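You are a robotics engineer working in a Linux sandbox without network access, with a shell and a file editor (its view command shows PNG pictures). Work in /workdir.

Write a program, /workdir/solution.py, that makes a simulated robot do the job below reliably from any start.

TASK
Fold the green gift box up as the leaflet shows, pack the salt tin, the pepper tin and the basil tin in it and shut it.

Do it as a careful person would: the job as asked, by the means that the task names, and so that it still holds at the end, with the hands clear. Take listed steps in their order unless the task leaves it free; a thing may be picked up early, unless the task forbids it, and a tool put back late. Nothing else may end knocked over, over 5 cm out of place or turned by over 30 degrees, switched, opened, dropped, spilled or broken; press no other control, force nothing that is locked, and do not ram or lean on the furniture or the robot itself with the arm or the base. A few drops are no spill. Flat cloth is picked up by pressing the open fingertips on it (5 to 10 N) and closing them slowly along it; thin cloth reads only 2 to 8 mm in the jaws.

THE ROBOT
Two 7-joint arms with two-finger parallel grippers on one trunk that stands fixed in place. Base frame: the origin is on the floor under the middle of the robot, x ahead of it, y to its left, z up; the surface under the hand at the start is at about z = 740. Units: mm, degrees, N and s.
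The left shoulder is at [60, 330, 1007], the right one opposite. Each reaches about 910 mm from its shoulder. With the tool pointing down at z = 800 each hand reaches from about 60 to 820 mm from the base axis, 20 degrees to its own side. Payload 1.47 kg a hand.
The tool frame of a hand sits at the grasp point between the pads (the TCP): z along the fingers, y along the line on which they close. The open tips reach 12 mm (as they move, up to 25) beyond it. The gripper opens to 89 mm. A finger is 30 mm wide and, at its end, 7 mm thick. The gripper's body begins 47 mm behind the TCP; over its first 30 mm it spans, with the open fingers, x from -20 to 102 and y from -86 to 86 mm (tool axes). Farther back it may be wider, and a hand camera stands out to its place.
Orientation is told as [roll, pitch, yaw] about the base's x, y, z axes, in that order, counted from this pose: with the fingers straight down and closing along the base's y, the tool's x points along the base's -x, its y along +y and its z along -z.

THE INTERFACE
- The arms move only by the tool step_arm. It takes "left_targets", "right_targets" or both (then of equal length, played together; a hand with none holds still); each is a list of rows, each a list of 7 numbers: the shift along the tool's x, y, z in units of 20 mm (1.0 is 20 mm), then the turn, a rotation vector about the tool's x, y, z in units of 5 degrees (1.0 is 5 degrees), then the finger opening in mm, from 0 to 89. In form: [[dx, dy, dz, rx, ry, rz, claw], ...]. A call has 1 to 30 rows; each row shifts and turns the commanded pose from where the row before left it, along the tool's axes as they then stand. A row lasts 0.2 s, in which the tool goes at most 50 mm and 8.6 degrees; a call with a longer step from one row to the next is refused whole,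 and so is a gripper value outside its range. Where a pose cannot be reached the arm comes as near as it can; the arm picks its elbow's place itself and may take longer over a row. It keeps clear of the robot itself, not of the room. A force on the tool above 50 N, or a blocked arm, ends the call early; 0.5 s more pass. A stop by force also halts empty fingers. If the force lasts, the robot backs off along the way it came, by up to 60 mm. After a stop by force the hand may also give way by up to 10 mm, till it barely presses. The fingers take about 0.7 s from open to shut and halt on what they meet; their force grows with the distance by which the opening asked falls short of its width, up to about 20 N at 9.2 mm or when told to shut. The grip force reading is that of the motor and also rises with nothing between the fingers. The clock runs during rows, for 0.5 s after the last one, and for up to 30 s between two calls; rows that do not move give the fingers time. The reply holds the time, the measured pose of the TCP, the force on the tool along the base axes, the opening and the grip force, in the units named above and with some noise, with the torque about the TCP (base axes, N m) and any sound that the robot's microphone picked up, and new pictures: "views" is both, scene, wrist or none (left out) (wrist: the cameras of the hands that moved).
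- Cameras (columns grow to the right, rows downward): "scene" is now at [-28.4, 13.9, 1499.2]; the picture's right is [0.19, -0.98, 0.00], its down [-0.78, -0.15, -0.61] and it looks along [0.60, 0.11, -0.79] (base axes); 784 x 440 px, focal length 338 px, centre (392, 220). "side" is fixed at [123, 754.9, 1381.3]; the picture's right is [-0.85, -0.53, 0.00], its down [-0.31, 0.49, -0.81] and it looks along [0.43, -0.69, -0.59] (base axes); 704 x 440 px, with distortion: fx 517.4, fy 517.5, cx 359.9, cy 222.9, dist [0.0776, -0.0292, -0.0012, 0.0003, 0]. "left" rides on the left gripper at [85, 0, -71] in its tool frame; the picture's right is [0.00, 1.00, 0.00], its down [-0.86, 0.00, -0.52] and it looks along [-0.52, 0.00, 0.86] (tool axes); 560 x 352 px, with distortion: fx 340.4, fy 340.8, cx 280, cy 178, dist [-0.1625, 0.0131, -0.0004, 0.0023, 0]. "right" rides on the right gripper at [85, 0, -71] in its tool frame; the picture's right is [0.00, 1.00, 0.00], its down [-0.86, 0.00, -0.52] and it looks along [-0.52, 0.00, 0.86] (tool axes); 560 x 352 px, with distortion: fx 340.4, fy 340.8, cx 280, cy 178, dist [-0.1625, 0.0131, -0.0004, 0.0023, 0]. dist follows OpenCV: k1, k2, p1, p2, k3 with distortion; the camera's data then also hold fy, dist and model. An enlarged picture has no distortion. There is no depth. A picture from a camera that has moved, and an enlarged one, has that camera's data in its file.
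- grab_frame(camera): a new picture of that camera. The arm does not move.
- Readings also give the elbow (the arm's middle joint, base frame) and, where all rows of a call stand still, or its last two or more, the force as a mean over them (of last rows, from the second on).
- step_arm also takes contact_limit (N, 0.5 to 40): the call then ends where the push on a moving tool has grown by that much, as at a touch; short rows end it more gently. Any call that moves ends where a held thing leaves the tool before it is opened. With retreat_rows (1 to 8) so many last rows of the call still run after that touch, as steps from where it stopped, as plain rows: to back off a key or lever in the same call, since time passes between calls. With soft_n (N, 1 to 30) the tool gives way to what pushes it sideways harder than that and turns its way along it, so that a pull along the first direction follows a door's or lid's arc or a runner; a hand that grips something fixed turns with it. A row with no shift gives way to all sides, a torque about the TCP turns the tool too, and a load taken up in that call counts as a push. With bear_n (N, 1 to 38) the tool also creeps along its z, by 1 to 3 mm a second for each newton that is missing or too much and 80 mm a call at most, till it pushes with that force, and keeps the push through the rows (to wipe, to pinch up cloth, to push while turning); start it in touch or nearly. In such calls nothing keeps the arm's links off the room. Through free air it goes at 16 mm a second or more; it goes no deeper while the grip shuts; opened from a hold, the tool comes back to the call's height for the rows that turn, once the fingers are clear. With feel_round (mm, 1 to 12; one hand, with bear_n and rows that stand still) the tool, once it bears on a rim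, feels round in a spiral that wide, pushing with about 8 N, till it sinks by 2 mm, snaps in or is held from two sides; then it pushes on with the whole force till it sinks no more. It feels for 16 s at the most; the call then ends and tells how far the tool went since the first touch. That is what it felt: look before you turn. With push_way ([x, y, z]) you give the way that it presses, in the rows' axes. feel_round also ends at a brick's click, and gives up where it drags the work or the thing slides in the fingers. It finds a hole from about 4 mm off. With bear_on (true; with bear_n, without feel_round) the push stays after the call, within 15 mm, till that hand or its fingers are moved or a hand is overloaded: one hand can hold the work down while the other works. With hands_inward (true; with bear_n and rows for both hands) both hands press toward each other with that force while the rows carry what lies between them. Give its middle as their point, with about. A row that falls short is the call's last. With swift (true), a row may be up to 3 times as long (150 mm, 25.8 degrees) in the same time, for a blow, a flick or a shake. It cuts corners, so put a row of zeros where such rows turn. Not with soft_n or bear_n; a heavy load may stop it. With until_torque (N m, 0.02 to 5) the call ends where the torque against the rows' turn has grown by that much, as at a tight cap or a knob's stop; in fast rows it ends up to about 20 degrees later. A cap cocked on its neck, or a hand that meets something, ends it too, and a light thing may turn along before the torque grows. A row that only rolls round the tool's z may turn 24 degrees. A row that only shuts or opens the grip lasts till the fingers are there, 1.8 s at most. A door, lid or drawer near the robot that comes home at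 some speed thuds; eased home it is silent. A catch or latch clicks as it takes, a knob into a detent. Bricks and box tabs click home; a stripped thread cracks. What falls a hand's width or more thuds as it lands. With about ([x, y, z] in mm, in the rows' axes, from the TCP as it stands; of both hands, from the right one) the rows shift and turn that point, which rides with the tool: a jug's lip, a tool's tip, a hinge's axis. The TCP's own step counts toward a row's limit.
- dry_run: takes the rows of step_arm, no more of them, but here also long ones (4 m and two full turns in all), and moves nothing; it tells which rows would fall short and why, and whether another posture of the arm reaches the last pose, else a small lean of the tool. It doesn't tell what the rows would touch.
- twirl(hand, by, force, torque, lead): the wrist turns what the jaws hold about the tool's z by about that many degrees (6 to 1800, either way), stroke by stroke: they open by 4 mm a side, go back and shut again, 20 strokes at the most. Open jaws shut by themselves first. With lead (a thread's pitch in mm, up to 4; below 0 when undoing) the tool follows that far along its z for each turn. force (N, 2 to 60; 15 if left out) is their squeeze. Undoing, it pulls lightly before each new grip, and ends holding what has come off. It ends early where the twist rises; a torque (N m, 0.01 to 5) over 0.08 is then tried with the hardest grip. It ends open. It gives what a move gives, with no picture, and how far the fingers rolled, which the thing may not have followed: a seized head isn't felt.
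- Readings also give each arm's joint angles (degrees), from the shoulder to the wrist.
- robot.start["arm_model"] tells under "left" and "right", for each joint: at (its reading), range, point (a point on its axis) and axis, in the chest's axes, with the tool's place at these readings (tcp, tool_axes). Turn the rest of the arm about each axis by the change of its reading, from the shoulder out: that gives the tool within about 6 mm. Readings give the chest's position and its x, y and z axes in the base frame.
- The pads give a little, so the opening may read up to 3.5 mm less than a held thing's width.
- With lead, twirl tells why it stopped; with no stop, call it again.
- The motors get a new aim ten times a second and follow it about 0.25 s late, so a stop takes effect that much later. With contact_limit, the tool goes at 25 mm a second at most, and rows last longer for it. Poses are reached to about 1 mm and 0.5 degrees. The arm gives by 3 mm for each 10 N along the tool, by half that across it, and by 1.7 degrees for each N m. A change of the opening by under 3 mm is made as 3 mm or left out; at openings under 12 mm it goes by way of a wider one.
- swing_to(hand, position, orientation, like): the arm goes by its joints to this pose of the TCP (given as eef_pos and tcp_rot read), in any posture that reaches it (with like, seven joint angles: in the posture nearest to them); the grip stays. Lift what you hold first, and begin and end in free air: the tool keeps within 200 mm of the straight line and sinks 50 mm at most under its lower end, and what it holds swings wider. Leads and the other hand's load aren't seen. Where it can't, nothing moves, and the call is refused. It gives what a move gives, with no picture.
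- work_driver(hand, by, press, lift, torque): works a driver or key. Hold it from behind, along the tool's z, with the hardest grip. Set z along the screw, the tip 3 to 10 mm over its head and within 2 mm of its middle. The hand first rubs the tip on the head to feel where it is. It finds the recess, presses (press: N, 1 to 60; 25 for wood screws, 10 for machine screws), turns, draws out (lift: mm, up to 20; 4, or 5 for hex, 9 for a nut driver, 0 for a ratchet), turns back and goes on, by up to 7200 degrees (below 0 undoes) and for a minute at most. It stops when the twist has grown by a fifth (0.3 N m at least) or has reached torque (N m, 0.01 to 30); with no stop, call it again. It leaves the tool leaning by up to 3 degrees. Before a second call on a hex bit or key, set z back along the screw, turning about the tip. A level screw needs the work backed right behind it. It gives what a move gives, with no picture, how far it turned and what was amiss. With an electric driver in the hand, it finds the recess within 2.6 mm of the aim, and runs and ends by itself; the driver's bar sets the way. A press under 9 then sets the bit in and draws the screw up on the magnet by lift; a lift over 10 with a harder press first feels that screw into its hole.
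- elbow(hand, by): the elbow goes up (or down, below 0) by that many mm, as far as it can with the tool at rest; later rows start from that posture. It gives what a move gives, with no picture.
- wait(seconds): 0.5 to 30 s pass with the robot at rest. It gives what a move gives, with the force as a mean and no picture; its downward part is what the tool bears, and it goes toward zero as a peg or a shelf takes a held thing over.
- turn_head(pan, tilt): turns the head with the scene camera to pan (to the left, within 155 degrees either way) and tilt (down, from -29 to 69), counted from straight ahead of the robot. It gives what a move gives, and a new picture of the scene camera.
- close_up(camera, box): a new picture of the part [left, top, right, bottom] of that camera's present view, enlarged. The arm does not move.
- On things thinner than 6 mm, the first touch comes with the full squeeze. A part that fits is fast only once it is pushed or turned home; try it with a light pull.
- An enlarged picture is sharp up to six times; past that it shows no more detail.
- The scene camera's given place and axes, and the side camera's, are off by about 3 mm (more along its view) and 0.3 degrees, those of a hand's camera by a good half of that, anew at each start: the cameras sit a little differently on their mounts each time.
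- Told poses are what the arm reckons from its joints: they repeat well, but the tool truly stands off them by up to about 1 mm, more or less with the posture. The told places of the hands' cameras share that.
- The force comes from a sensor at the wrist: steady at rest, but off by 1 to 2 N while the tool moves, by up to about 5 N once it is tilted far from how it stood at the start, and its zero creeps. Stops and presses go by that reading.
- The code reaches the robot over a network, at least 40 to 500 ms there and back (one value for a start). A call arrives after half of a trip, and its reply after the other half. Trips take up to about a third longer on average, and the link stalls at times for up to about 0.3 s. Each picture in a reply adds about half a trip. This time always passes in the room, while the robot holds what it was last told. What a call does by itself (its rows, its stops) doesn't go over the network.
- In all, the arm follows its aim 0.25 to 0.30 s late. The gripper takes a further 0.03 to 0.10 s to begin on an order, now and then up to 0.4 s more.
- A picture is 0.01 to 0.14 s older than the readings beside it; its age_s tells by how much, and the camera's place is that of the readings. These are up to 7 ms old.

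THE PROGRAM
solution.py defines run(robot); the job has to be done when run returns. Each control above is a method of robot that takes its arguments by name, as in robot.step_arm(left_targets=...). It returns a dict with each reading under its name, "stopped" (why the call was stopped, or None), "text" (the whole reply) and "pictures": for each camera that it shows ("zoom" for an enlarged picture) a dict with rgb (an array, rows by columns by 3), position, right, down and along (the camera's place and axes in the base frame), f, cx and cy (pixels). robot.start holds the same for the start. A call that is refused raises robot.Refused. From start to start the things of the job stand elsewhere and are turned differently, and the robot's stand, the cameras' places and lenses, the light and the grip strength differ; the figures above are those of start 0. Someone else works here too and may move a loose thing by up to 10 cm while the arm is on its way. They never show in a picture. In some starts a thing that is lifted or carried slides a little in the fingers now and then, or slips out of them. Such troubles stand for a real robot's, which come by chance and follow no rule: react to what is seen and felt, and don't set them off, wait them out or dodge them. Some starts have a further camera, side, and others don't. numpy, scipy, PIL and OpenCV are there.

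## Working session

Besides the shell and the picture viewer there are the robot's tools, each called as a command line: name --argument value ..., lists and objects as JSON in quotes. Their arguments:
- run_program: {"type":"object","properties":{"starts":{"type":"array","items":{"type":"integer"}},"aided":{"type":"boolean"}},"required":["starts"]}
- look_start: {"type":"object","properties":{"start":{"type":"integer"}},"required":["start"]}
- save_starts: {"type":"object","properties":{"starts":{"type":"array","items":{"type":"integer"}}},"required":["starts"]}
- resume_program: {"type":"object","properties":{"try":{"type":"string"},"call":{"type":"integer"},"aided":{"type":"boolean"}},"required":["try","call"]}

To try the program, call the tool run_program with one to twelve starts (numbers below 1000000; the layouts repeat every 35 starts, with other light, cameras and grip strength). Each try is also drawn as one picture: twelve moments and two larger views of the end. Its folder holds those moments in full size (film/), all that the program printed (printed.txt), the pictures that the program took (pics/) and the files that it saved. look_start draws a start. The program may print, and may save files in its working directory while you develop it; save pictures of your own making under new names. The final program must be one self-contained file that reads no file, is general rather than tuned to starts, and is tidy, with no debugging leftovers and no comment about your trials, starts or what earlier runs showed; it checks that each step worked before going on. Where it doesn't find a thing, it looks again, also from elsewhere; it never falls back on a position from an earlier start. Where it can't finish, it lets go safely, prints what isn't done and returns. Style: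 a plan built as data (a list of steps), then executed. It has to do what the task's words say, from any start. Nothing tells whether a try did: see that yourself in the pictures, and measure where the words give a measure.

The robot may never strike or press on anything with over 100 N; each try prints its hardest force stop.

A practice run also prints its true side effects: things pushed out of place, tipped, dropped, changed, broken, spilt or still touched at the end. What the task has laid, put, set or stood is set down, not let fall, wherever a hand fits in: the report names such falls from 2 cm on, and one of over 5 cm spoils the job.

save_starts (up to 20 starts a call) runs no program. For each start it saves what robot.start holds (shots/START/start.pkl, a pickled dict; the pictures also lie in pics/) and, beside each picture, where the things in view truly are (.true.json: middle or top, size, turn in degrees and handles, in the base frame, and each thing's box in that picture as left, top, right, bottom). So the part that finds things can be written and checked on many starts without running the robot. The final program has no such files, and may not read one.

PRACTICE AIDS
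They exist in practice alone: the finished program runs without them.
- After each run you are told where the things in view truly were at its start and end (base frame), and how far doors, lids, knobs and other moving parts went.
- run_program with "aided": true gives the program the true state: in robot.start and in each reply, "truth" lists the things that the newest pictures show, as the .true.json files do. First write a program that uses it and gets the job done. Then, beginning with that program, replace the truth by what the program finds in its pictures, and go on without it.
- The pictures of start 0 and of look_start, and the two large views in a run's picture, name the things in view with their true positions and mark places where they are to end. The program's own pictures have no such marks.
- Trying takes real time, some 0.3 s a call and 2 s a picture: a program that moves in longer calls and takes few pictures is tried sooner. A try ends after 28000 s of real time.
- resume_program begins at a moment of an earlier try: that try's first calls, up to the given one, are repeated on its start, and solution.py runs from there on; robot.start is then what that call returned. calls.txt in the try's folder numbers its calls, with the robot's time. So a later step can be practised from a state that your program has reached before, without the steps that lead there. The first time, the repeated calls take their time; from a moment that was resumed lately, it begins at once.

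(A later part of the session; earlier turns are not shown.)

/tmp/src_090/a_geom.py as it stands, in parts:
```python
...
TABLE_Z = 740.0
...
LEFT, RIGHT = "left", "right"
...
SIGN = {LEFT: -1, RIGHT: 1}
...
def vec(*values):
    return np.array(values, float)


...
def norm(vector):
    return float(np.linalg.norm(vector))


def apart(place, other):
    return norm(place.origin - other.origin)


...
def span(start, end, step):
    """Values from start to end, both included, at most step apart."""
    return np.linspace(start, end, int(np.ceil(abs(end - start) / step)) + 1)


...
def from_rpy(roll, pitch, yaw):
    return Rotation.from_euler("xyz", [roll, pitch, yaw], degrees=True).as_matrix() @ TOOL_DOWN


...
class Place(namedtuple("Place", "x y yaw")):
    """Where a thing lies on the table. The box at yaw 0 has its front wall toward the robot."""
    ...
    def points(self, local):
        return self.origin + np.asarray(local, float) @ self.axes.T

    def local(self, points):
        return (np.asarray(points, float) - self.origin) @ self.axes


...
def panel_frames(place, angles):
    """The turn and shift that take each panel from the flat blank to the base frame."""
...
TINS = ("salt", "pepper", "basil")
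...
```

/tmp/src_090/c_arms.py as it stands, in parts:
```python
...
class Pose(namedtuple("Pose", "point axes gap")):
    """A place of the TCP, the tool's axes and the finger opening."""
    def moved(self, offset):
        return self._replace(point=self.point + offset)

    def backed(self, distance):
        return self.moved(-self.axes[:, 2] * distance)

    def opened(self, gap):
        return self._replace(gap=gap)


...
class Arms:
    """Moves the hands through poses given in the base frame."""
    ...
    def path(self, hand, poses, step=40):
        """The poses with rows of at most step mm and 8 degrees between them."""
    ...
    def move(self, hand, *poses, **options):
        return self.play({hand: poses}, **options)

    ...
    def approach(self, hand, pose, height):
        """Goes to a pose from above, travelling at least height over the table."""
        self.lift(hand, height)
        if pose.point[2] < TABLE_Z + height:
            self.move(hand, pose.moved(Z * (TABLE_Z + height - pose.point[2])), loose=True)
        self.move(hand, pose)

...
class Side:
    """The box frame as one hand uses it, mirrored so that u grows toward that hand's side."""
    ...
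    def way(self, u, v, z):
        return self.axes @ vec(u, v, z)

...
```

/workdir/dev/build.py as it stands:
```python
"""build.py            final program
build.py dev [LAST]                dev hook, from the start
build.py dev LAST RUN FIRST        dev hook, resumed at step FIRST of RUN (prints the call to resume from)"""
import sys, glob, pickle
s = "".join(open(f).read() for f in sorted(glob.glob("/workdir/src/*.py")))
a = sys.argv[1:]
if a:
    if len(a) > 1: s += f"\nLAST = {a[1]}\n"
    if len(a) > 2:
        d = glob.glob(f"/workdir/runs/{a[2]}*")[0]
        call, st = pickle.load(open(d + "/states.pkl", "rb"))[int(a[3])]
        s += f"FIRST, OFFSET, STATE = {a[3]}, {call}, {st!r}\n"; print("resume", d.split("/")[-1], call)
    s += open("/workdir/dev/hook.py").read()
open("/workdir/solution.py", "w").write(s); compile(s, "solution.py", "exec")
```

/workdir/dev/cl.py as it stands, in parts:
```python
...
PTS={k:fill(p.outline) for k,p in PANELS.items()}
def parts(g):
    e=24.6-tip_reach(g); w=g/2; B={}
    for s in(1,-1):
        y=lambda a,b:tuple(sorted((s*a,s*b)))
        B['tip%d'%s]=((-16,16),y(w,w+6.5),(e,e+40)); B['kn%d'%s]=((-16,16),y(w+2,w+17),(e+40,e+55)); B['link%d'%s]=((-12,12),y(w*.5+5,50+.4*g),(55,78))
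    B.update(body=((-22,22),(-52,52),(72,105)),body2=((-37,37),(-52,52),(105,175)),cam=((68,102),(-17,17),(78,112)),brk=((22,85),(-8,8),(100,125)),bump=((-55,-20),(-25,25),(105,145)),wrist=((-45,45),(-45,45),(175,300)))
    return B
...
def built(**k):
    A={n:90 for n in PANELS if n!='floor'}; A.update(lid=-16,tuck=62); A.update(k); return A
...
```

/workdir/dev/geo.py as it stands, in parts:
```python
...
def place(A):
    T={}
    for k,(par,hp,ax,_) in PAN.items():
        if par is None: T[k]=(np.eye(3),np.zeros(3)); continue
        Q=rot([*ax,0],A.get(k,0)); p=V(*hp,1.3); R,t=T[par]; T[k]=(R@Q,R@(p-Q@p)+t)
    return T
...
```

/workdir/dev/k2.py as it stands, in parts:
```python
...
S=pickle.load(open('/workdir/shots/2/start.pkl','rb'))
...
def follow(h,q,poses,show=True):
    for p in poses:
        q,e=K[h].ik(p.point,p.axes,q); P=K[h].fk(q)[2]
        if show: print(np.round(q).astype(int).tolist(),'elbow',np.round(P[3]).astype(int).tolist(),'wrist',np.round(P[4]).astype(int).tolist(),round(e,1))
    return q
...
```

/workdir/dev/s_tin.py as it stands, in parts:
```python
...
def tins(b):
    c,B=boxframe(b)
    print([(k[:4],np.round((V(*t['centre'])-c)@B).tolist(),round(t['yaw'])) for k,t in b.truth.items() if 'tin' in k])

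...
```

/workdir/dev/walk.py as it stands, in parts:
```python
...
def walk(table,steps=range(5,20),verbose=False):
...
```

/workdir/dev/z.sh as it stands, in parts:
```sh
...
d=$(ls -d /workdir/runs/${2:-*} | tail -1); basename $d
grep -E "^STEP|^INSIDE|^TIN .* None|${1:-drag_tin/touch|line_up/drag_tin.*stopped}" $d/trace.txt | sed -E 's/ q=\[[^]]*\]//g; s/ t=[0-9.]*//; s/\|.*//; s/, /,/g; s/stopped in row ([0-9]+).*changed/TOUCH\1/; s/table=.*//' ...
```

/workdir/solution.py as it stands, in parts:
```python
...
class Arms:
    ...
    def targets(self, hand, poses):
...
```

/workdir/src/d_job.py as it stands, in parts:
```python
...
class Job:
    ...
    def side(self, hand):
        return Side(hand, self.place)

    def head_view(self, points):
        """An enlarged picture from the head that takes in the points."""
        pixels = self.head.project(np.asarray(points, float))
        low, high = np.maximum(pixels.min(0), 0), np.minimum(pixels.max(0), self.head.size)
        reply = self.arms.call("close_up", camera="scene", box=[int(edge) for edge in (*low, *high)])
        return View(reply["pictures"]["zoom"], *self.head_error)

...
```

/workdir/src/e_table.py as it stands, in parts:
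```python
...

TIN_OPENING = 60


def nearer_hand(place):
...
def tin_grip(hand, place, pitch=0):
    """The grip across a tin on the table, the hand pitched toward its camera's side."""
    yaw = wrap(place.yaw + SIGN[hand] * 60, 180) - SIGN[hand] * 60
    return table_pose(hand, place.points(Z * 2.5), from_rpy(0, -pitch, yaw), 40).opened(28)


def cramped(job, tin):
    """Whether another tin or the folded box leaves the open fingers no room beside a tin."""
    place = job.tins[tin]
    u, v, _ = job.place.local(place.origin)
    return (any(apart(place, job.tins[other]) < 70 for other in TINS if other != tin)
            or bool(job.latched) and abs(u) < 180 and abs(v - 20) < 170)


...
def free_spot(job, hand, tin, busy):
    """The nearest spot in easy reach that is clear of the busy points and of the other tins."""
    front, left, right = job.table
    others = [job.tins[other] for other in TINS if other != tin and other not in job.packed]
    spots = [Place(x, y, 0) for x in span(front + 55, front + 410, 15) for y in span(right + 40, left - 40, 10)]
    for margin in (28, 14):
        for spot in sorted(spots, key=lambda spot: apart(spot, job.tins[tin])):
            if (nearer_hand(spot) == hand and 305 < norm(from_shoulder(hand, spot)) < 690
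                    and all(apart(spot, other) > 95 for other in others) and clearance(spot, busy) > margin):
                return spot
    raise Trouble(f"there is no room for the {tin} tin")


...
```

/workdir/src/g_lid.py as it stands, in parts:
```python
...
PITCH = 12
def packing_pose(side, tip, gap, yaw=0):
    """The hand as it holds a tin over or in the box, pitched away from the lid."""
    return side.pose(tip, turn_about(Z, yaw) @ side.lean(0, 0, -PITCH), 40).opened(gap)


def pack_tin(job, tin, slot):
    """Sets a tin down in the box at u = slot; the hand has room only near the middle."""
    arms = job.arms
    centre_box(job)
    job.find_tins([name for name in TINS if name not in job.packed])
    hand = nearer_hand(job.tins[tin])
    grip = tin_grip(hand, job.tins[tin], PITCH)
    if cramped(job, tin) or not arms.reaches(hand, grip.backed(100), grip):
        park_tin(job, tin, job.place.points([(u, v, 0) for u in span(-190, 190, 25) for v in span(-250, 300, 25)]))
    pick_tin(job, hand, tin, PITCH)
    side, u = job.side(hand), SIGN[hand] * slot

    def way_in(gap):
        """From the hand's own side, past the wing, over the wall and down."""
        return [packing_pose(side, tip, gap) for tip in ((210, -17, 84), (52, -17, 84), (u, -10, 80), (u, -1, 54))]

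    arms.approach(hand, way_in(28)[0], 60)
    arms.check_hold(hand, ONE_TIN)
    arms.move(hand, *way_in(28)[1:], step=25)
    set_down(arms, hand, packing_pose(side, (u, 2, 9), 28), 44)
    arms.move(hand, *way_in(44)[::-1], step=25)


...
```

```bash
cd /workdir; python3 - <<'E'
p='src/e_table.py'; s=open(p).read()
s=s.replace('''    return (any(apart(place, job.tins[other]) < 70 for other in TINS if other != tin)
''','''    return (any(apart(place, other) < 70 for other in job.other_tins(tin))
''')
s=s.replace('''    others = [job.tins[other] for other in TINS if other != tin and other not in job.packed]
''','''    others = job.other_tins(tin)
''')
open(p,'w').write(s)
p='src/d_job.py'; s=open(p).read()
s=s.replace('''    def head_view(self, points):
''','''    def other_tins(self, tin):
        """The places of the tins on the table, this one aside."""
        return [place for name, place in self.tins.items() if name != tin and name not in self.packed]

    def head_view(self, points):
''')
open(p,'w').write(s)
E
f() { awk -v a="STEP $2 " -v b="STEP $3 " 'index($0,a)==1{f=1} index($0,b)==1{f=0} f' runs/$1/trace.txt | sed -E 's/ q=\[[^]]*\]//g; s/\|.*@/@/; s/, /,/g; s/ t=[0-9.]*//' | grep -v " rest\|close_up\|grab_fr\|/wait\|/lift" | cut -c1-150; }; f 092_start107 1 2 | head -28; f 092_start109 1 2 | head -45; f 092_start123 18 19 | head -24
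```

```text
STEP 1 move tins out of the way (call 13) table=[331.0,290.0,-498.0]
  [14] pick_tin/approach R p=[536,-302,940] F=[0,0,0] g=60.1  @588,29,-83
  [15] pick_tin/approach R p=[535,-302,867] F=[0,0,0] g=60.1  @588,29,-83
TIN pepper [544.8,-303.5,0.0] err=[2.8,0.5,0.0]
  [18] take/approach R p=[545,-303,796] F=[0,0,0] g=60.1  @588,29,-83
  [19] take/slide_on R p=[544,-303,767] F=[0,0,0] g=60.1  @588,29,-83
  [20] slide_on/grip R p=[544,-303,767] F=[0,0,0] g=27.9  @588,29,-83
  [22] let_go R p=[545,-304,852] F=[0,0,0] g=27.9  @588,29,-83
LOOK [26] [579.5,31.0,-82.8] err=[-8.5,2.0,0.2]  0.2s
TIN salt [526.4,240.0,106.0] err=[-9.6,1.0,0.0]
TIN pepper [462.7,-344.0,0.0] err=[-7.3,1.0,0.0]
TIN basil [545.4,-382.9,29.0] err=[-6.6,2.1,1.0]
STEP 1 move tins out of the way (call 12) table=[348.0,490.0,-304.0]
  [13] pick_tin/approach R p=[583,-220,941] F=[0,0,0] g=60.0  @516,43,57
  [14] pick_tin/approach R p=[583,-220,867] F=[0,0,0] g=60.0  @516,43,57
TIN pepper [568.4,-214.4,127.0] err=[-1.6,1.6,0.0]
  [17] take/approach R p=[568,-214,797] F=[0,0,0] g=60.0  @516,43,57
  [18] take/slide_on R p=[568,-215,767] F=[0,0,0] g=60.0  @516,43,57
  [19] slide_on/grip R p=[568,-215,767] F=[0,0,0] g=40.0  @516,43,57
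  [21] park_tin/pick_tin R p=[568,-214,802] F=[0,0,0] g=40.0  @516,43,57
  [22] make_room/park_tin R p=[582,-254,802] F=[0,0,0] g=40.0  @516,43,57
  [23] park_tin/set_down R p=[581,-254,787] F=[0,0,0] g=40.0  @516,43,57
  [24] set_down/touch_down R p=[581,-254,767] F=[0,0,1] g=40.0 stopped in row 8 (right hand): the force on the tool changed @516,43,57
  [25] set_down/grip R p=[581,-254,767] F=[0,0,0] g=60.0  @516,43,57
  [26] park_tin/set_down R p=[581,-254,792] F=[0,0,0] g=60.0  @516,43,57
  [29] pick_tin/approach R p=[454,-224,940] F=[0,0,0] g=60.0  @516,43,57
  [30] pick_tin/approach R p=[455,-226,867] F=[0,0,0] g=60.0  @516,43,57
TIN basil [444.0,-217.9,58.0] err=[0.0,2.1,0.0]
  [33] take/approach R p=[444,-218,797] F=[0,0,0] g=60.0  @516,43,57
  [34] take/slide_on R p=[443,-218,779] F=[-1,0,2] g=60.0 stopped in row 2 (right hand): the force on the tool changed @516,43,57
  [35] let_go R p=[444,-218,864] F=[0,0,0] g=60.0  @516,43,57
LOOK [39] [526.2,41.9,57.1] err=[10.1,-1.1,0.1]  0.2s
TIN salt [466.6,356.7,100.0] err=[8.6,-0.3,1.0]
TIN pepper [596.3,-257.7,0.0] err=[13.3,-3.7,0.0]
TIN basil [515.8,-215.7,64.0] err=[11.8,-3.7,0.0]
  [44] pick_tin/approach R p=[515,-215,940] F=[0,0,0] g=60.0  @516,43,57
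  [45] pick_tin/approach R p=[516,-215,867] F=[0,0,0] g=60.0  @516,43,57
TIN basil [504.2,-209.3,63.0] err=[0.2,2.7,-1.0]
  [48] take/approach R p=[504,-209,797] F=[0,0,0] g=60.0  @516,43,57
  [49] take/slide_on R p=[504,-210,767] F=[0,0,0] g=60.0  @516,43,57
  [50] slide_on/grip R p=[504,-210,767] F=[0,0,0] g=40.0  @516,43,57
  [52] park_tin/pick_tin R p=[504,-210,802] F=[0,0,0] g=40.0  @516,43,57
  [53] make_room/park_tin R p=[491,-244,802] F=[0,0,0] g=40.0  @516,43,57
  [54] park_tin/set_down R p=[492,-244,787] F=[0,0,0] g=40.0  @516,43,57
  [55] set_down/touch_down R p=[492,-244,767] F=[0,0,0] g=40.0 stopped in row 8 (right hand): the force on the tool changed @516,43,57
  [56] set_down/grip R p=[492,-244,767] F=[0,0,0] g=60.0  @516,43,57
  [57] park_tin/set_down R p=[492,-244,792] F=[0,0,0] g=60.0  @516,43,57
LOOK [62] [526.2,41.9,57.2] err=[10.1,-1.1,0.2]  0.2s
TIN salt [466.7,356.6,100.0] err=[8.7,-0.4,1.0]
TIN pepper [596.3,-257.5,0.0] err=[13.3,-3.5,0.0]
TIN basil [505.1,-248.5,-1.0] err=[12.1,-4.5,-1.0]
STEP 18 pack the pepper tin (call 426) table=[334.9,290.6,-499.4]
TIN pepper [522.2,-403.0,33.0] err=[-0.8,-1.0,0.0]
TIN basil [675.1,-296.5,156.0] err=[-0.9,-0.5,0.0]
  [430] dry_run
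  [431] pick_tin/approach R p=[544,-389,940] F=[-1,0,1] g=59.6  @484,-54,1
  [432] pick_tin/approach R p=[544,-388,868] F=[0,-1,1] g=59.6  @484,-54,1
TIN pepper [521.5,-401.3,32.0] err=[-1.5,0.7,-1.0]
  [435] take/approach R p=[532,-395,799] F=[0,-1,1] g=59.6  @484,-54,1
  [436] take/slide_on R p=[526,-398,770] F=[0,-1,1] g=59.6  @484,-54,1
  [437] slide_on/grip R p=[526,-398,770] F=[0,-1,1] g=28.4  @484,-54,1
  [439] let_go R p=[541,-390,854] F=[0,-1,1] g=28.4  @484,-54,1
LOOK [443] [481.2,-54.9,1.1] err=[-2.8,-0.9,0.1] LID=-15/-17 tu=61/62 lw=91/90 rw=87/88 0.6s [-53.0,2.9,0] [340.1,-55.9,35] [245.3,187.7,-25]
  [444] look_inside/look_inside R p=[472,-92,985] F=[-1,0,0] g=88.8  @484,-54,1
  [448] look_inside/rest R p=[440,-341,1020] F=[0,0,0] g=88.8  @484,-54,1
  [449] look_inside/rest R p=[440,-340,1020] F=[0,0,0] g=88.8  @484,-54,1
TIN salt [483.1,-2.1,1.0] err=[-2.9,-1.1,0.0]
INSIDE salt=[-53,3,0]/[-53.0,2.9,12.0]y0t0
TIN pepper [432.4,-396.2,36.0] err=[-1.6,-1.2,0.0]
TIN basil [675.7,-297.1,156.0] err=[-0.3,-1.1,0.0]
  [453] dry_run
  [454] pick_tin/approach R p=[454,-382,939] F=[0,0,1] g=60.0  @484,-54,1
  [455] pick_tin/approach R p=[453,-381,867] F=[0,0,0] g=60.0  @484,-54,1
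TIN pepper [432.3,-394.2,35.0] err=[-1.7,0.8,-1.0]
  [458] take/approach R p=[441,-388,798] F=[0,0,1] g=60.0  @484,-54,1
```

```bash
cd /workdir; python3 dev/build.py; python3 -m pyflakes solution.py 2>&1 | head; awk 'length>120' solution.py | wc -l; wc -l solution.py; python3 - <<'E'
import ast,re,collections
s=open('/workdir/solution.py').read(); t=ast.parse(s)
words=collections.Counter(re.findall(r'[A-Za-z_]\w*',s))
for n in ast.walk(t):
    if isinstance(n,(ast.FunctionDef,ast.ClassDef)) and words[n.name]<2: print('unused',n.name)
    if isinstance(n,ast.FunctionDef):
        loads={x.id for x in ast.walk(n) if isinstance(x,ast.Name) and isinstance(x.ctx,ast.Load)}
        stores={x.id for x in ast.walk(n) if isinstance(x,ast.Name) and isinstance(x.ctx,ast.Store)}|{a.arg for a in n.args.args}
        u=stores-loads-{'_','self'}
        if u: print(n.name,'unused locals',u)
for n in t.body:
    if isinstance(n,ast.Assign):
        for x in ast.walk(n.targets[0]):
            if isinstance(x,ast.Name) and words[x.id]<2: print('unused const',x.id)
print([ (n.name,n.end_lineno-n.lineno) for n in ast.walk(t) if isinstance(n,ast.FunctionDef) and n.end_lineno-n.lineno>30])
E
grep -n "#" solution.py | grep -v "# ---"; grep -n -i "start [0-9]\|trial\|earlier\|debug\|truth" solution.py
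```

```text
python3.13: No module named pyflakes
0
1665 solution.py
unused run
[('shut_lid', 32)]
```

```bash
cd /workdir; python3 - <<'E'
import re,glob
n=0
for f in sorted(glob.glob('runs/*/trace.txt')):
    last=None; step=None
    for l in open(f):
        if l.startswith('STEP'): step=l.split()[1]
        m=re.search(r'@(-?\d+),(-?\d+),(-?\d+)',l)
        if not m: continue
        p=[int(x) for x in m.groups()]
        name=l.split()[2] if len(l.split())>2 else ''
        if last and ((p[0]-last[0])**2+(p[1]-last[1])**2)**.5>22 and not re.search('shift_blank|hold_front|lift_back|raise_side',name) and int(f[5:8])>=60:
            print(f[5:-10],step,l.split()[0],name,last,p); n+=1
        last=p
E
```

```text
065_start10 5 [103] let_go [341, -28, 2] [214, 85, -7]
065_start5 6 [142] let_go [416, -5, -9] [402, -78, -8]
065_start5 6 [146] rest/lift [402, -78, -9] [452, -115, 12]
065_start5 6 [147] rest [452, -115, 12] [424, -113, -2]
065_start5 6 [159] let_go [416, -110, 0] [393, -179, 7]
065_start5 6 [160] rest/lift [393, -179, 7] [421, -208, 19]
065_start5 6 [161] rest [421, -208, 19] [438, -248, 7]
065_start5 6 [174] approach/lift [429, -249, 7] [443, -267, 18]
065_start5 6 [175] take/approach [443, -267, 18] [439, -295, 0]
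075_start42 6 [103] let_go/grip [484, -4, 0] [446, 12, -18]
075_start42 6 [156] let_go/grip [485, -5, 0] [453, 6, -12]
077_start47 19 [480] shut_lid [484, -30, -1] [488, -54, -1]
090_start86 17 [402] lower_onto/touch_down [482, -52, -3] [481, -103, -9]
090_start86 17 [404] slide_tin/drag_tin [484, -94, -11] [484, -68, -16]
090_start87 18 [429] pack_tin/approach [485, 47, -1] [451, 56, -19]
090_start87 18 [430] pack_tin [451, 56, -19] [475, 131, -6]
```

```bash
cd /workdir; awk '/STEP 18 /{f=1} /STEP 19 /{f=0} f' runs/090_start87/trace.txt | sed -E 's/ q=\[[^]]*\]//g; s/\|.*@/@/; s/, /,/g; s/ t=[0-9.]*//' | grep -v " rest\|close_up\|grab_fr\|/wait\|/lift" | cut -c1-170 | head -50; cat runs/090_start87/printed.txt
```

```text
STEP 18 pack the pepper tin (call 415) table=[287.3,491.6,-298.4]
TIN pepper [631.2,-155.4,39.0] err=[-1.8,-0.4,0.0]
TIN basil [356.5,-235.9,0.0] err=[-2.5,0.1,0.0]
  [419] dry_run
  [420] pick_tin/approach R p=[652,-140,941] F=[0,0,0] g=60.2  @485,47,-1
  [421] pick_tin/approach R p=[651,-139,868] F=[0,-1,0] g=60.2  @485,47,-1
TIN pepper [632.1,-154.4,39.0] err=[-0.9,0.6,0.0]
  [424] take/approach R p=[641,-147,799] F=[0,0,0] g=60.2  @485,47,-1
  [425] take/slide_on R p=[636,-151,770] F=[0,0,0] g=60.2  @485,47,-1
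  [426] slide_on/grip R p=[636,-151,770] F=[0,0,0] g=40.0  @485,47,-1
  [428] pack_tin/pick_tin R p=[636,-151,805] F=[0,0,-1] g=40.0  @485,47,-1
  [429] pack_tin/approach R p=[456,-162,847] F=[0,0,0] g=40.0  @451,56,-19
  [430] pack_tin R p=[478,28,831] F=[-4,-2,21] g=41.3  @475,131,-6
  [431] pack_tin/set_down R p=[482,30,808] F=[-3,0,25] g=40.3  @474,131,-5
  [432] set_down/touch_down R p=[483,29,798] F=[0,0,0] g=44.8 stopped in row 2 (right hand): the force on the tool changed @474,127,-2
  [433] set_down/grip R p=[483,29,797] F=[0,0,0] g=43.5  @474,128,-1
  [434] pack_tin/set_down R p=[483,29,823] F=[0,0,-1] g=43.5  @474,128,-1
  [435] pack_tin R p=[456,-162,848] F=[0,0,0] g=43.5  @473,125,-2
LOOK [441] [472.5,124.9,-2.2] err=[-0.5,-0.1,-0.2] LID=-18/-18 tu=63/65 lw=89/88 rw=89/90 2.2s [-52.2,4.2,-1] [110.3,20.9,0] [364.8,-101.3,2]
  [442] look_inside/look_inside R p=[461,89,985] F=[0,-1,0] g=88.3  @473,125,-2
  [446] look_inside/rest R p=[440,-340,1019] F=[0,0,0] g=88.3  @473,125,-2
  [447] look_inside/rest R p=[440,-340,1019] F=[0,0,0] g=88.3  @473,125,-2
TIN salt [478.1,176.0,-2.0] err=[-0.9,-1.0,1.0]
INSIDE salt=[-51,4,0]/[-52.2,4.2,12.0]y-1t0
  [448] take/approach L p=[419,166,879] F=[0,0,0] g=40.0  @473,125,-2
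  [449] take/approach L p=[419,166,853] F=[0,0,0] g=40.0  @473,125,-2
  [450] take/slide_on L p=[419,166,798] F=[0,0,0] g=40.0  @473,125,-2
  [451] slide_on/grip L p=[419,166,798] F=[0,0,1] g=2.9  @471,125,-2^1/0
  [453] centre_box/hold_front L p=[435,88,798] F=[0,0,0] g=2.9  @488,48,0^1/0
  [454] release/grip L p=[435,87,798] F=[0,0,0] g=30.1  @488,48,0
  [455] centre_box/release L p=[435,88,868] F=[0,1,0] g=30.1  @488,48,0
  [457] centre_box/rest L p=[440,339,1020] F=[0,0,0] g=30.1  @488,48,0
  [458] centre_box/rest L p=[440,340,1020] F=[0,0,1] g=30.1  @488,48,0
LOOK [459] [487.5,47.7,0.0] err=[-0.5,-0.3,0.0] LID=-17/-18 tu=63/65 lw=89/88 rw=89/90 0.9s [-52.0,4.0,-1] [111.0,13.0,0] [284.0,-129.0,0]
TIN pepper [500.7,-62.7,0.0] err=[-0.3,0.3,0.0]
TIN basil [357.7,-236.3,0.0] err=[-1.3,-0.3,0.0]
  [463] lower_onto/approach R p=[501,-118,941] F=[0,0,0] g=0.0  @488,48,0
  [464] lower_onto/approach R p=[501,-117,903] F=[0,0,0] g=0.0  @488,48,0
  [465] drag_tin/lower_onto R p=[501,-97,852] F=[0,0,0] g=0.0  @488,48,0
  [466] drag_tin/lower_onto R p=[501,-72,791] F=[0,0,0] g=0.0  @488,48,0
  [467] lower_onto/touch_down R p=[501,-72,782] F=[0,0,0] g=0.0 stopped in row 8 (right hand): the force on the tool changed @488,48,0
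  [468] drag_tin/press R p=[501,-72,782] F=[-1,-2,5] g=0.0  @488,48,0
  [469] park_tin/drag_tin R p=[504,-207,782] F=[0,0,6] g=0.0  @488,48,0
  [470] park_tin/drag_tin R p=[504,-207,800] F=[0,-1,0] g=0.0  @488,48,0
  [471] park_tin/drag_tin R p=[504,-241,883] F=[0,0,0] g=0.0  @488,48,0
  [473] pick_tin/approach R p=[479,-199,938] F=[0,0,-1] g=60.2  @488,48,0
  [474] pick_tin/approach R p=[478,-199,866] F=[0,0,0] g=60.2  @488,48,0
TIN pepper [505.2,-197.9,0.0] err=[1.2,-0.9,0.0]
  [477] take/approach R p=[494,-198,797] F=[0,0,0] g=60.2  @488,48,0
  [478] take/slide_on R p=[500,-199,768] F=[0,0,0] g=60.2  @488,48,0
ok 652
```

```bash
cd /workdir; cat dev/cl.py; sed -n 1,60p dev/k2.py
```

```text
import glob
exec("".join(open(f).read() for f in sorted(glob.glob("/workdir/src/*.py"))))
def fill(P,d=3):
    P=np.array(P[:,:2],np.float32); lo,hi=P.min(0),P.max(0)
    G=[(u,v) for u in np.arange(lo[0],hi[0],d) for v in np.arange(lo[1],hi[1],d) if cv2.pointPolygonTest(P,(float(u),float(v)),False)>=0]
    for a,b in zip(P,np.roll(P,1,0)): G+=list(np.linspace(a,b,int(np.linalg.norm(b-a)/d)+2))
    return np.c_[np.array(G),np.full(len(G),1.3)]
PTS={k:fill(p.outline) for k,p in PANELS.items()}
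def parts(g):
    e=24.6-tip_reach(g); w=g/2; B={}
    for s in(1,-1):
        y=lambda a,b:tuple(sorted((s*a,s*b)))
        B['tip%d'%s]=((-16,16),y(w,w+6.5),(e,e+40)); B['kn%d'%s]=((-16,16),y(w+2,w+17),(e+40,e+55)); B['link%d'%s]=((-12,12),y(w*.5+5,50+.4*g),(55,78))
    B.update(body=((-22,22),(-52,52),(72,105)),body2=((-37,37),(-52,52),(105,175)),cam=((68,102),(-17,17),(78,112)),brk=((22,85),(-8,8),(100,125)),bump=((-55,-20),(-25,25),(105,145)),wrist=((-45,45),(-45,45),(175,300)))
    return B
BOX=Place(490,0,0)
def built(**k):
    A={n:90 for n in PANELS if n!='floor'}; A.update(lid=-16,tuck=62); A.update(k); return A
def clear(pose,A,n=4,place=BOX):
    p,R,g=pose; out={}
    for k,(Q,t) in panel_frames(place,A).items():
        L=(PTS[k]@Q.T+t-p)@R; L[:,2]=24.6-L[:,2]
        for nm,bx in parts(g).items():
            bx=np.array(bx); d=np.maximum(bx[:,0]-L,L-bx[:,1]); d=np.linalg.norm(np.maximum(d,0),axis=1)+np.minimum(d.max(1),0)
            key=(k,nm.rstrip('-1')); out[key]=min(out.get(key,99),round(float(d.min())-1.3))
    for nm,bx in parts(g).items():
        C=np.array([(x,y,24.6-s) for x in bx[0] for y in bx[1] for s in bx[2]]); out['table',nm]=round((C@R.T+p)[:,2].min()-740)
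    return " ".join(f"{k[0]}/{k[1]}:{v}" for k,v in sorted(out.items(),key=lambda kv:kv[1])[:n])
def wrist(pose): return np.round(pose.point-pose.axes[:,2]*275).astype(int).tolist()
import glob, pickle, numpy as np
from scipy.spatial.transform import Rotation as Rot
exec("".join(open(f).read() for f in sorted(glob.glob("/workdir/src/*.py"))))
exec(open('/workdir/dev/kin.py').read())
S=pickle.load(open('/workdir/shots/2/start.pkl','rb'))
K={h:Kin(S['arm_model'][h],S['chest position']) for h in('left','right')}
def follow(h,q,poses,show=True):
    for p in poses:
        q,e=K[h].ik(p.point,p.axes,q); P=K[h].fk(q)[2]
        if show: print(np.round(q).astype(int).tolist(),'elbow',np.round(P[3]).astype(int).tolist(),'wrist',np.round(P[4]).astype(int).tolist(),round(e,1))
    return q
def swivel(h,q,pose,dirn,n=60,step=3):
    out=[]; k=K[h]; prev=None
    for i in range(n):
        t,Q,P,A=k.fk(q); J=np.c_[np.cross(A,t-P)/200,A].T
        nv=np.linalg.svd(J)[2][-1]
        if prev is None:
            dz=k.fk(q+nv)[2][3][2]-P[3][2]; nv=nv*np.sign(dz)*dirn
        elif nv@prev<0: nv=-nv
        prev=nv; q2,e=k.ik(pose.point,pose.axes,q+nv*step)
        if e>.5: break
        q=q2; out.append(q)
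    return out
def show(h,q):
    P=K[h].fk(q)[2]; print(np.round(q).astype(int).tolist(),'elbow',np.round(P[3]).astype(int).tolist(),'wrist',np.round(P[4]).astype(int).tolist())
```

```bash
cd /workdir; cat > dev/cl2.py <<'E'
exec(open('/workdir/dev/cl.py').read())
import types
def cloud(A,place):
    return np.vstack([PTS[k][::3]@Q.T+t for k,(Q,t) in panel_frames(place,A).items()])
def gapto(pose,C):
    p,R,g=pose; L=(C-p)@R; L[:,2]=24.6-L[:,2]; best=(999,'')
    for nm,bx in parts(g).items():
        bx=np.array(bx); d=np.maximum(bx[:,0]-L,L-bx[:,1]); d=np.linalg.norm(np.maximum(d,0),axis=1)+np.minimum(d.max(1),0)
        best=min(best,(float(d.min())-1.3,nm))
    return best
def along(poses,C,step=15):
    a=types.SimpleNamespace(aim={'h':poses[0]})
    return min(gapto(p,C) for p in Arms.path(a,'h',poses[1:],step))
def restpose(hand): return Pose(vec(440,-SIGN[hand]*340,TABLE_Z+280),from_rpy(0,0,-SIGN[hand]*50),60)
E
cat > /tmp/t.py <<'E'
exec(open('/workdir/dev/cl2.py').read())
box=Place(485,47,0); C=cloud(built(lid=-18,tuck=65),box); hand=RIGHT; side=Side(hand,box)
def seq(tin):
    g=tin_grip(hand,tin,PITCH); v=g.backed(100).opened(60); hi=v.moved(Z*(940-v.point[2]))
    w=packing_pose(side,(210,-17,84),40)
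    return [along(x,C) for x in ([restpose(hand),hi,v,g.opened(60),g.moved(Z*35)],[g.moved(Z*35).opened(40),w])]
print(seq(Place(632,-154,39)))
for u in (182,200,230,260):
    for v in (-120,-40,40,100,150,200,260):
        x,y,_=box.points((u,v,0)); R=[(seq(Place(x,y,a)),a) for a in range(0,180,15)]
        print(u,v,[(round(min(r[0][i] for r in R)[0]),min(r[0][i] for r in R)[1],min(R,key=lambda r:r[0][i])[1]) for i in (0,1)])
E
python3 /tmp/t.py
```

```text
[(59.17347253548512, 'link-1'), (6.350821235811214, 'cam')]
182 -120 [(-4, 'cam', 60), (32, 'cam', 45)]
182 -40 [(-12, 'cam', 60), (-2, 'cam', 60)]
182 40 [(-18, 'cam', 75), (-13, 'cam', 75)]
182 100 [(-17, 'cam', 105), (-13, 'cam', 90)]
182 150 [(-16, 'cam', 120), (-6, 'cam', 75)]
182 200 [(15, 'cam', 135), (-2, 'cam', 45)]
182 260 [(50, 'cam', 150), (5, 'cam', 45)]
200 -120 [(11, 'cam', 60), (34, 'cam', 45)]
200 -40 [(-4, 'cam', 75), (13, 'cam', 60)]
200 40 [(-13, 'cam', 90), (-1, 'cam', 90)]
200 100 [(-11, 'cam', 105), (1, 'cam', 90)]
200 150 [(-1, 'cam', 120), (5, 'cam', 75)]
200 200 [(27, 'cam', 135), (7, 'cam', 45)]
200 260 [(61, 'cam', 135), (13, 'cam', 45)]
230 -120 [(36, 'cam', 75), (48, 'cam', 45)]
230 -40 [(23, 'cam', 105), (35, 'cam', 30)]
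230 40 [(14, 'cam', 90), (23, 'cam', 30)]
230 100 [(13, 'cam', 90), (22, 'cam', 30)]
230 150 [(25, 'cam', 120), (22, 'cam', 30)]
230 200 [(49, 'cam', 120), (23, 'cam', 45)]
230 260 [(83, 'cam', 135), (26, 'cam', 30)]
260 -120 [(63, 'cam', 60), (62, 'cam', 30)]
260 -40 [(52, 'cam', 105), (53, 'cam', 30)]
260 40 [(43, 'cam', 90), (41, 'cam', 30)]
260 100 [(43, 'cam', 90), (38, 'cam', 30)]
260 150 [(53, 'cam', 105), (37, 'cam', 30)]
260 200 [(74, 'cam', 120), (37, 'cam', 30)]
260 260 [(106, 'cam', 135), (39, 'cam', 30)]
```

```bash
cd /workdir; cat > /tmp/t.py <<'E'
exec(open('/workdir/dev/cl2.py').read())
box=Place(485,47,0); C=cloud(built(lid=-18,tuck=65),box); hand=RIGHT; side=Side(hand,box)
def seq(tin):
    g=tin_grip(hand,tin,PITCH); v=g.backed(100).opened(60); hi=v.moved(Z*(940-v.point[2]))
    w=packing_pose(side,(260,-17,84),40); up=g.moved(Z*35).opened(40)
    out=up.moved(side.way(max(0,260-box.local(tin.origin)[0]),0,0))
    return [along(x,C,25) for x in ([restpose(hand),hi,v,g.opened(60),g.moved(Z*35)],[up,out,w])]
for v in (-190,-150,-120,-40,60,150,200,230,260,300):
    row=[]
    for u in (50,100,150,200,230,245,260):
        x,y,_=box.points((u,v,0)); R=[seq(Place(x,y,a)) for a in range(0,180,15)]
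        row.append("%4d/%-4d"%tuple(round(min(r[i] for r in R)[0]) for i in (0,1)))
    print("%5d"%v,*row)
E
python3 /tmp/t.py
```

```text
 -190   25/40     25/40     29/52     55/78     76/87     86/87     97/87  
 -150   -4/30     -4/30     -4/32     27/54     51/73     64/78     76/78  
 -120   -7/22     -7/22     -4/30     11/42     36/60     49/72     63/72  
  -40  -16/-14   -16/-15   -18/-10    -4/29     23/50     37/62     52/62  
   60  -36/-36   -36/-24   -16/-14   -14/19     14/44     28/58     43/58  
  150  -18/-15   -17/-14   -15/-3     -1/37     25/58     39/60     53/60  
  200  -16/-2    -15/8      -4/31     27/62     49/62     62/62     74/62  
  230  -16/23     -8/32     17/54     48/63     69/63     79/63     90/63  
  260   -5/49      7/57     31/68     61/66     83/66     94/65    106/65  
  300   31/76     34/75     50/74     78/72     98/72    109/71    120/71  
```

```bash
cd /workdir; python3 - <<'E'
p='src/e_table.py'; s=open(p).read()
s=s.replace('''    """Whether another tin or the folded box leaves the open fingers no room beside a tin."""''','''    """Whether another tin leaves the fingers no room beside a tin, or the folded box the hand's camera."""''')
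s=s.replace("bool(job.latched) and abs(u) < 180 and abs(v - 20) < 170)","bool(job.latched) and abs(u) < BESIDE_BOX - 15 and -175 < v < 290)")
s=s.replace("TIN_OPENING = 60\n","TIN_OPENING = 60\nBESIDE_BOX = 260\n")
open(p,'w').write(s)
p='src/g_lid.py'; s=open(p).read()
s=s.replace("span(-190, 190, 25) for v in span(-250, 300, 25)","span(-235, 235, 25) for v in span(-250, 300, 25)")
s=s.replace('''        return [packing_pose(side, tip, gap) for tip in ((210, -17, 84), (52, -17, 84), (u, -10, 80), (u, -1, 54))]

    arms.approach(hand, way_in(28)[0], 60)
''','''        return [packing_pose(side, tip, gap)
                for tip in ((BESIDE_BOX, -17, 84), (52, -17, 84), (u, -10, 80), (u, -1, 54))]

    outward = BESIDE_BOX - SIGN[hand] * job.place.local(job.tins[tin].origin)[0]
    arms.move(hand, arms.aim[hand].moved(side.way(max(outward, 0), 0, 0)), way_in(28)[0])
''')
open(p,'w').write(s)
E
sed -n '/^def pack_tin/,/^def look_inside/p' src/g_lid.py; grep -h "pack_tin/approach" runs/09[02]*/trace.txt | sed -E 's/.* (L|R) p=(\[[^]]*\]).* q=(\[[^]]*\]).*/\1 \2 \3/' | sort | awk 'NR%5==1'
```

```text
def pack_tin(job, tin, slot):
    """Sets a tin down in the box at u = slot; the hand has room only near the middle."""
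    arms = job.arms
    centre_box(job)
    job.find_tins([name for name in TINS if name not in job.packed])
    hand = nearer_hand(job.tins[tin])
    grip = tin_grip(hand, job.tins[tin], PITCH)
    if cramped(job, tin) or not arms.reaches(hand, grip.backed(100), grip):
        park_tin(job, tin, job.place.points([(u, v, 0) for u in span(-235, 235, 25) for v in span(-250, 300, 25)]))
    pick_tin(job, hand, tin, PITCH)
    side, u = job.side(hand), SIGN[hand] * slot

    def way_in(gap):
        """From the hand's own side, past the wing, over the wall and down."""
        return [packing_pose(side, tip, gap)
                for tip in ((BESIDE_BOX, -17, 84), (52, -17, 84), (u, -10, 80), (u, -1, 54))]

    outward = BESIDE_BOX - SIGN[hand] * job.place.local(job.tins[tin].origin)[0]
    arms.move(hand, arms.aim[hand].moved(side.way(max(outward, 0), 0, 0)), way_in(28)[0])
    arms.check_hold(hand, ONE_TIN)
    arms.move(hand, *way_in(28)[1:], step=25)
    set_down(arms, hand, packing_pose(side, (u, 2, 9), 28), 44)
    arms.move(hand, *way_in(44)[::-1], step=25)


def look_inside(job, tins):
L [444, 247, 848] [-82, 68, 102, 146, -80, 74, -110]
L [462, 157, 847] [-62, 64, 97, 137, -79, 72, -102]
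L [464, 190, 848] [-72, 44, 95, 140, -67, 54, -113]
L [466, 187, 848] [-68, 61, 97, 139, -77, 69, -108]
L [468, 226, 848] [-76, 64, 98, 141, -78, 70, -113]
L [475, 259, 847] [-85, 43, 96, 143, -65, 50, -127]
R [456, -162, 847] [-67, 39, 94, 140, -64, 50, -108]
R [464, -159, 848] [-64, 46, 93, 138, -69, 57, -108]
R [464, -194, 848] [-74, 36, 94, 141, -61, 47, -116]
R [464, -266, 847] [-89, 42, 98, 145, -64, 49, -126]
R [465, -239, 848] [-82, 46, 97, 143, -67, 53, -119]
R [466, -230, 847] [-79, 49, 97, 142, -70, 56, -117]
R [467, -263, 848] [-81, 76, 101, 142, -84, 80, -116]
R [468, -213, 847] [-73, 62, 97, 140, -78, 68, -112]
R [470, -170, 848] [-68, 38, 92, 139, -62, 48, -117]
R [474, -263, 848] [-83, 62, 98, 142, -77, 67, -120]
```

```bash
cd /workdir; cat > /tmp/t.py <<'E'
exec(open('/workdir/dev/k2.py').read())
print([j['range'] for j in S['arm_model']['left']['joints']] if 'joints' in S['arm_model']['left'] else S['arm_model']['left'].keys())
for bx,yaw in((465,0),(465,8),(465,-8),(485,0)):
    side=Side(LEFT,Place(bx,52,yaw)); print(bx,yaw)
    follow('left',np.array([-82,68,102,146,-80,74,-110.]),[packing_pose(side,t,40) for t in((210,-17,84),(260,-17,84),(260,20,84))])
E
python3 /tmp/t.py; grep -h "short by" runs/09[02]*/trace.txt | awk '{print $3}' | sort | uniq -c
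```

```text
dict_keys(['at', 'range', 'point', 'axis', 'slides', 'tcp', 'tool_axes'])
465 0
[-85, 70, 102, 147, -80, 74, -116] elbow [133, 596, 1118] wrist [359, 330, 1082] 0.0
[-94, 72, 102, 148, -80, 74, -124] elbow [90, 609, 1106] wrist [350, 375, 1080] 0.0
[-88, 71, 99, 141, -81, 74, -125] elbow [121, 603, 1109] wrist [386, 374, 1080] 0.0
465 8
[-88, 69, 105, 152, -79, 75, -105] elbow [121, 596, 1126] wrist [334, 320, 1085] 0.0
[-99, 72, 106, 155, -79, 76, -113] elbow [67, 609, 1110] wrist [317, 364, 1083] 0.0
[-93, 71, 102, 148, -80, 75, -115] elbow [95, 605, 1115] wrist [352, 368, 1082] 0.0
465 -8
[-82, 71, 99, 141, -81, 73, -126] elbow [150, 594, 1111] wrist [387, 337, 1080] 0.0
[-89, 73, 99, 141, -81, 74, -134] elbow [117, 606, 1102] wrist [385, 381, 1078] 0.0
[-82, 72, 96, 134, -81, 73, -135] elbow [150, 597, 1103] wrist [421, 375, 1078] 0.0
485 0
[-82, 69, 100, 143, -81, 74, -117] elbow [147, 592, 1119] wrist [378, 330, 1082] 0.0
[-91, 71, 100, 144, -81, 74, -124] elbow [107, 606, 1109] wrist [370, 375, 1080] 0.0
[-85, 71, 97, 137, -81, 74, -126] elbow [137, 598, 1110] wrist [405, 374, 1080] 0.0
      1 (row
      6 fold_tuck/rest
      2 pick_tin/approach
     17 rest/lift
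```

```bash
cd /workdir; python3 - <<'E'
p='src/g_lid.py'; s=open(p).read()
s=s.replace("((BESIDE_BOX, -17, 84), (52, -17, 84), (u, -10, 80), (u, -1, 54))","((BESIDE_BOX, 15, 84), (210, -17, 84), (52, -17, 84), (u, -10, 80), (u, -1, 54))")
open(p,'w').write(s)
E
cat > dev/boxmoves.py <<'E'
import re,glob,sys
for f in sorted(glob.glob(f'/workdir/runs/{sys.argv[1]}*/trace.txt')):
    last=None; step=None
    for l in open(f):
        if l.startswith('STEP'): step=int(l.split()[1])
        m=re.search(r'@(-?\d+),(-?\d+),(-?\d+)',l)
        if not m: continue
        p=[int(x) for x in m.groups()]
        name=l.split()[2] if len(l.split())>2 else ''
        if last and (((p[0]-last[0])**2+(p[1]-last[1])**2)**.5>float(sys.argv[2]) or abs(p[2]-last[2])>4) and not re.search('shift_blank|hold_front|lift_back|raise_side',name):
            print(f[14:-10],step,l.split()[0],name,last,p)
        last=p
E
python3 dev/boxmoves.py 09 8 | awk '{print $2,$4}' | sort | uniq -c | sort -k2n; python3 dev/boxmoves.py 09 12
```

```text
     21 6 fold_back/bend
      1 17 drag_tin/press
      1 17 lower_onto/touch_down
      2 17 slide_tin/drag_tin
      1 18 pack_tin
      1 18 pack_tin/approach
     25 24 shut_lid
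090_start74 6 [152] fold_back/bend [476, 46, 0] [489, 45, 0]
090_start83 24 [547] shut_lid [473, 25, -2] [487, 25, -1]
090_start86 17 [402] lower_onto/touch_down [482, -52, -3] [481, -103, -9]
090_start86 17 [404] slide_tin/drag_tin [484, -94, -11] [484, -68, -16]
090_start87 18 [429] pack_tin/approach [485, 47, -1] [451, 56, -19]
090_start87 18 [430] pack_tin [451, 56, -19] [475, 131, -6]
092_start105 24 [545] shut_lid [478, 27, -1] [491, 27, -1]
092_start110 6 [159] fold_back/bend [419, -2, 0] [433, -4, 1]
092_start111 6 [106] fold_back/bend [477, -28, 0] [490, -28, 1]
092_start111 24 [530] shut_lid [477, -30, -1] [489, -29, 1]
092_start113 6 [107] fold_back/bend [474, -4, 0] [487, -5, 0]
092_start113 24 [533] shut_lid [478, -4, 0] [491, -3, 1]
092_start115 24 [548] shut_lid [470, -31, 0] [482, -30, 1]
092_start123 24 [582] shut_lid [469, -55, 0] [481, -54, 1]
```

```bash
cd /workdir; python3 dev/build.py dev; rm -rf /tmp/src_093; cp -r src /tmp/src_093
```

```text
(no output)
```

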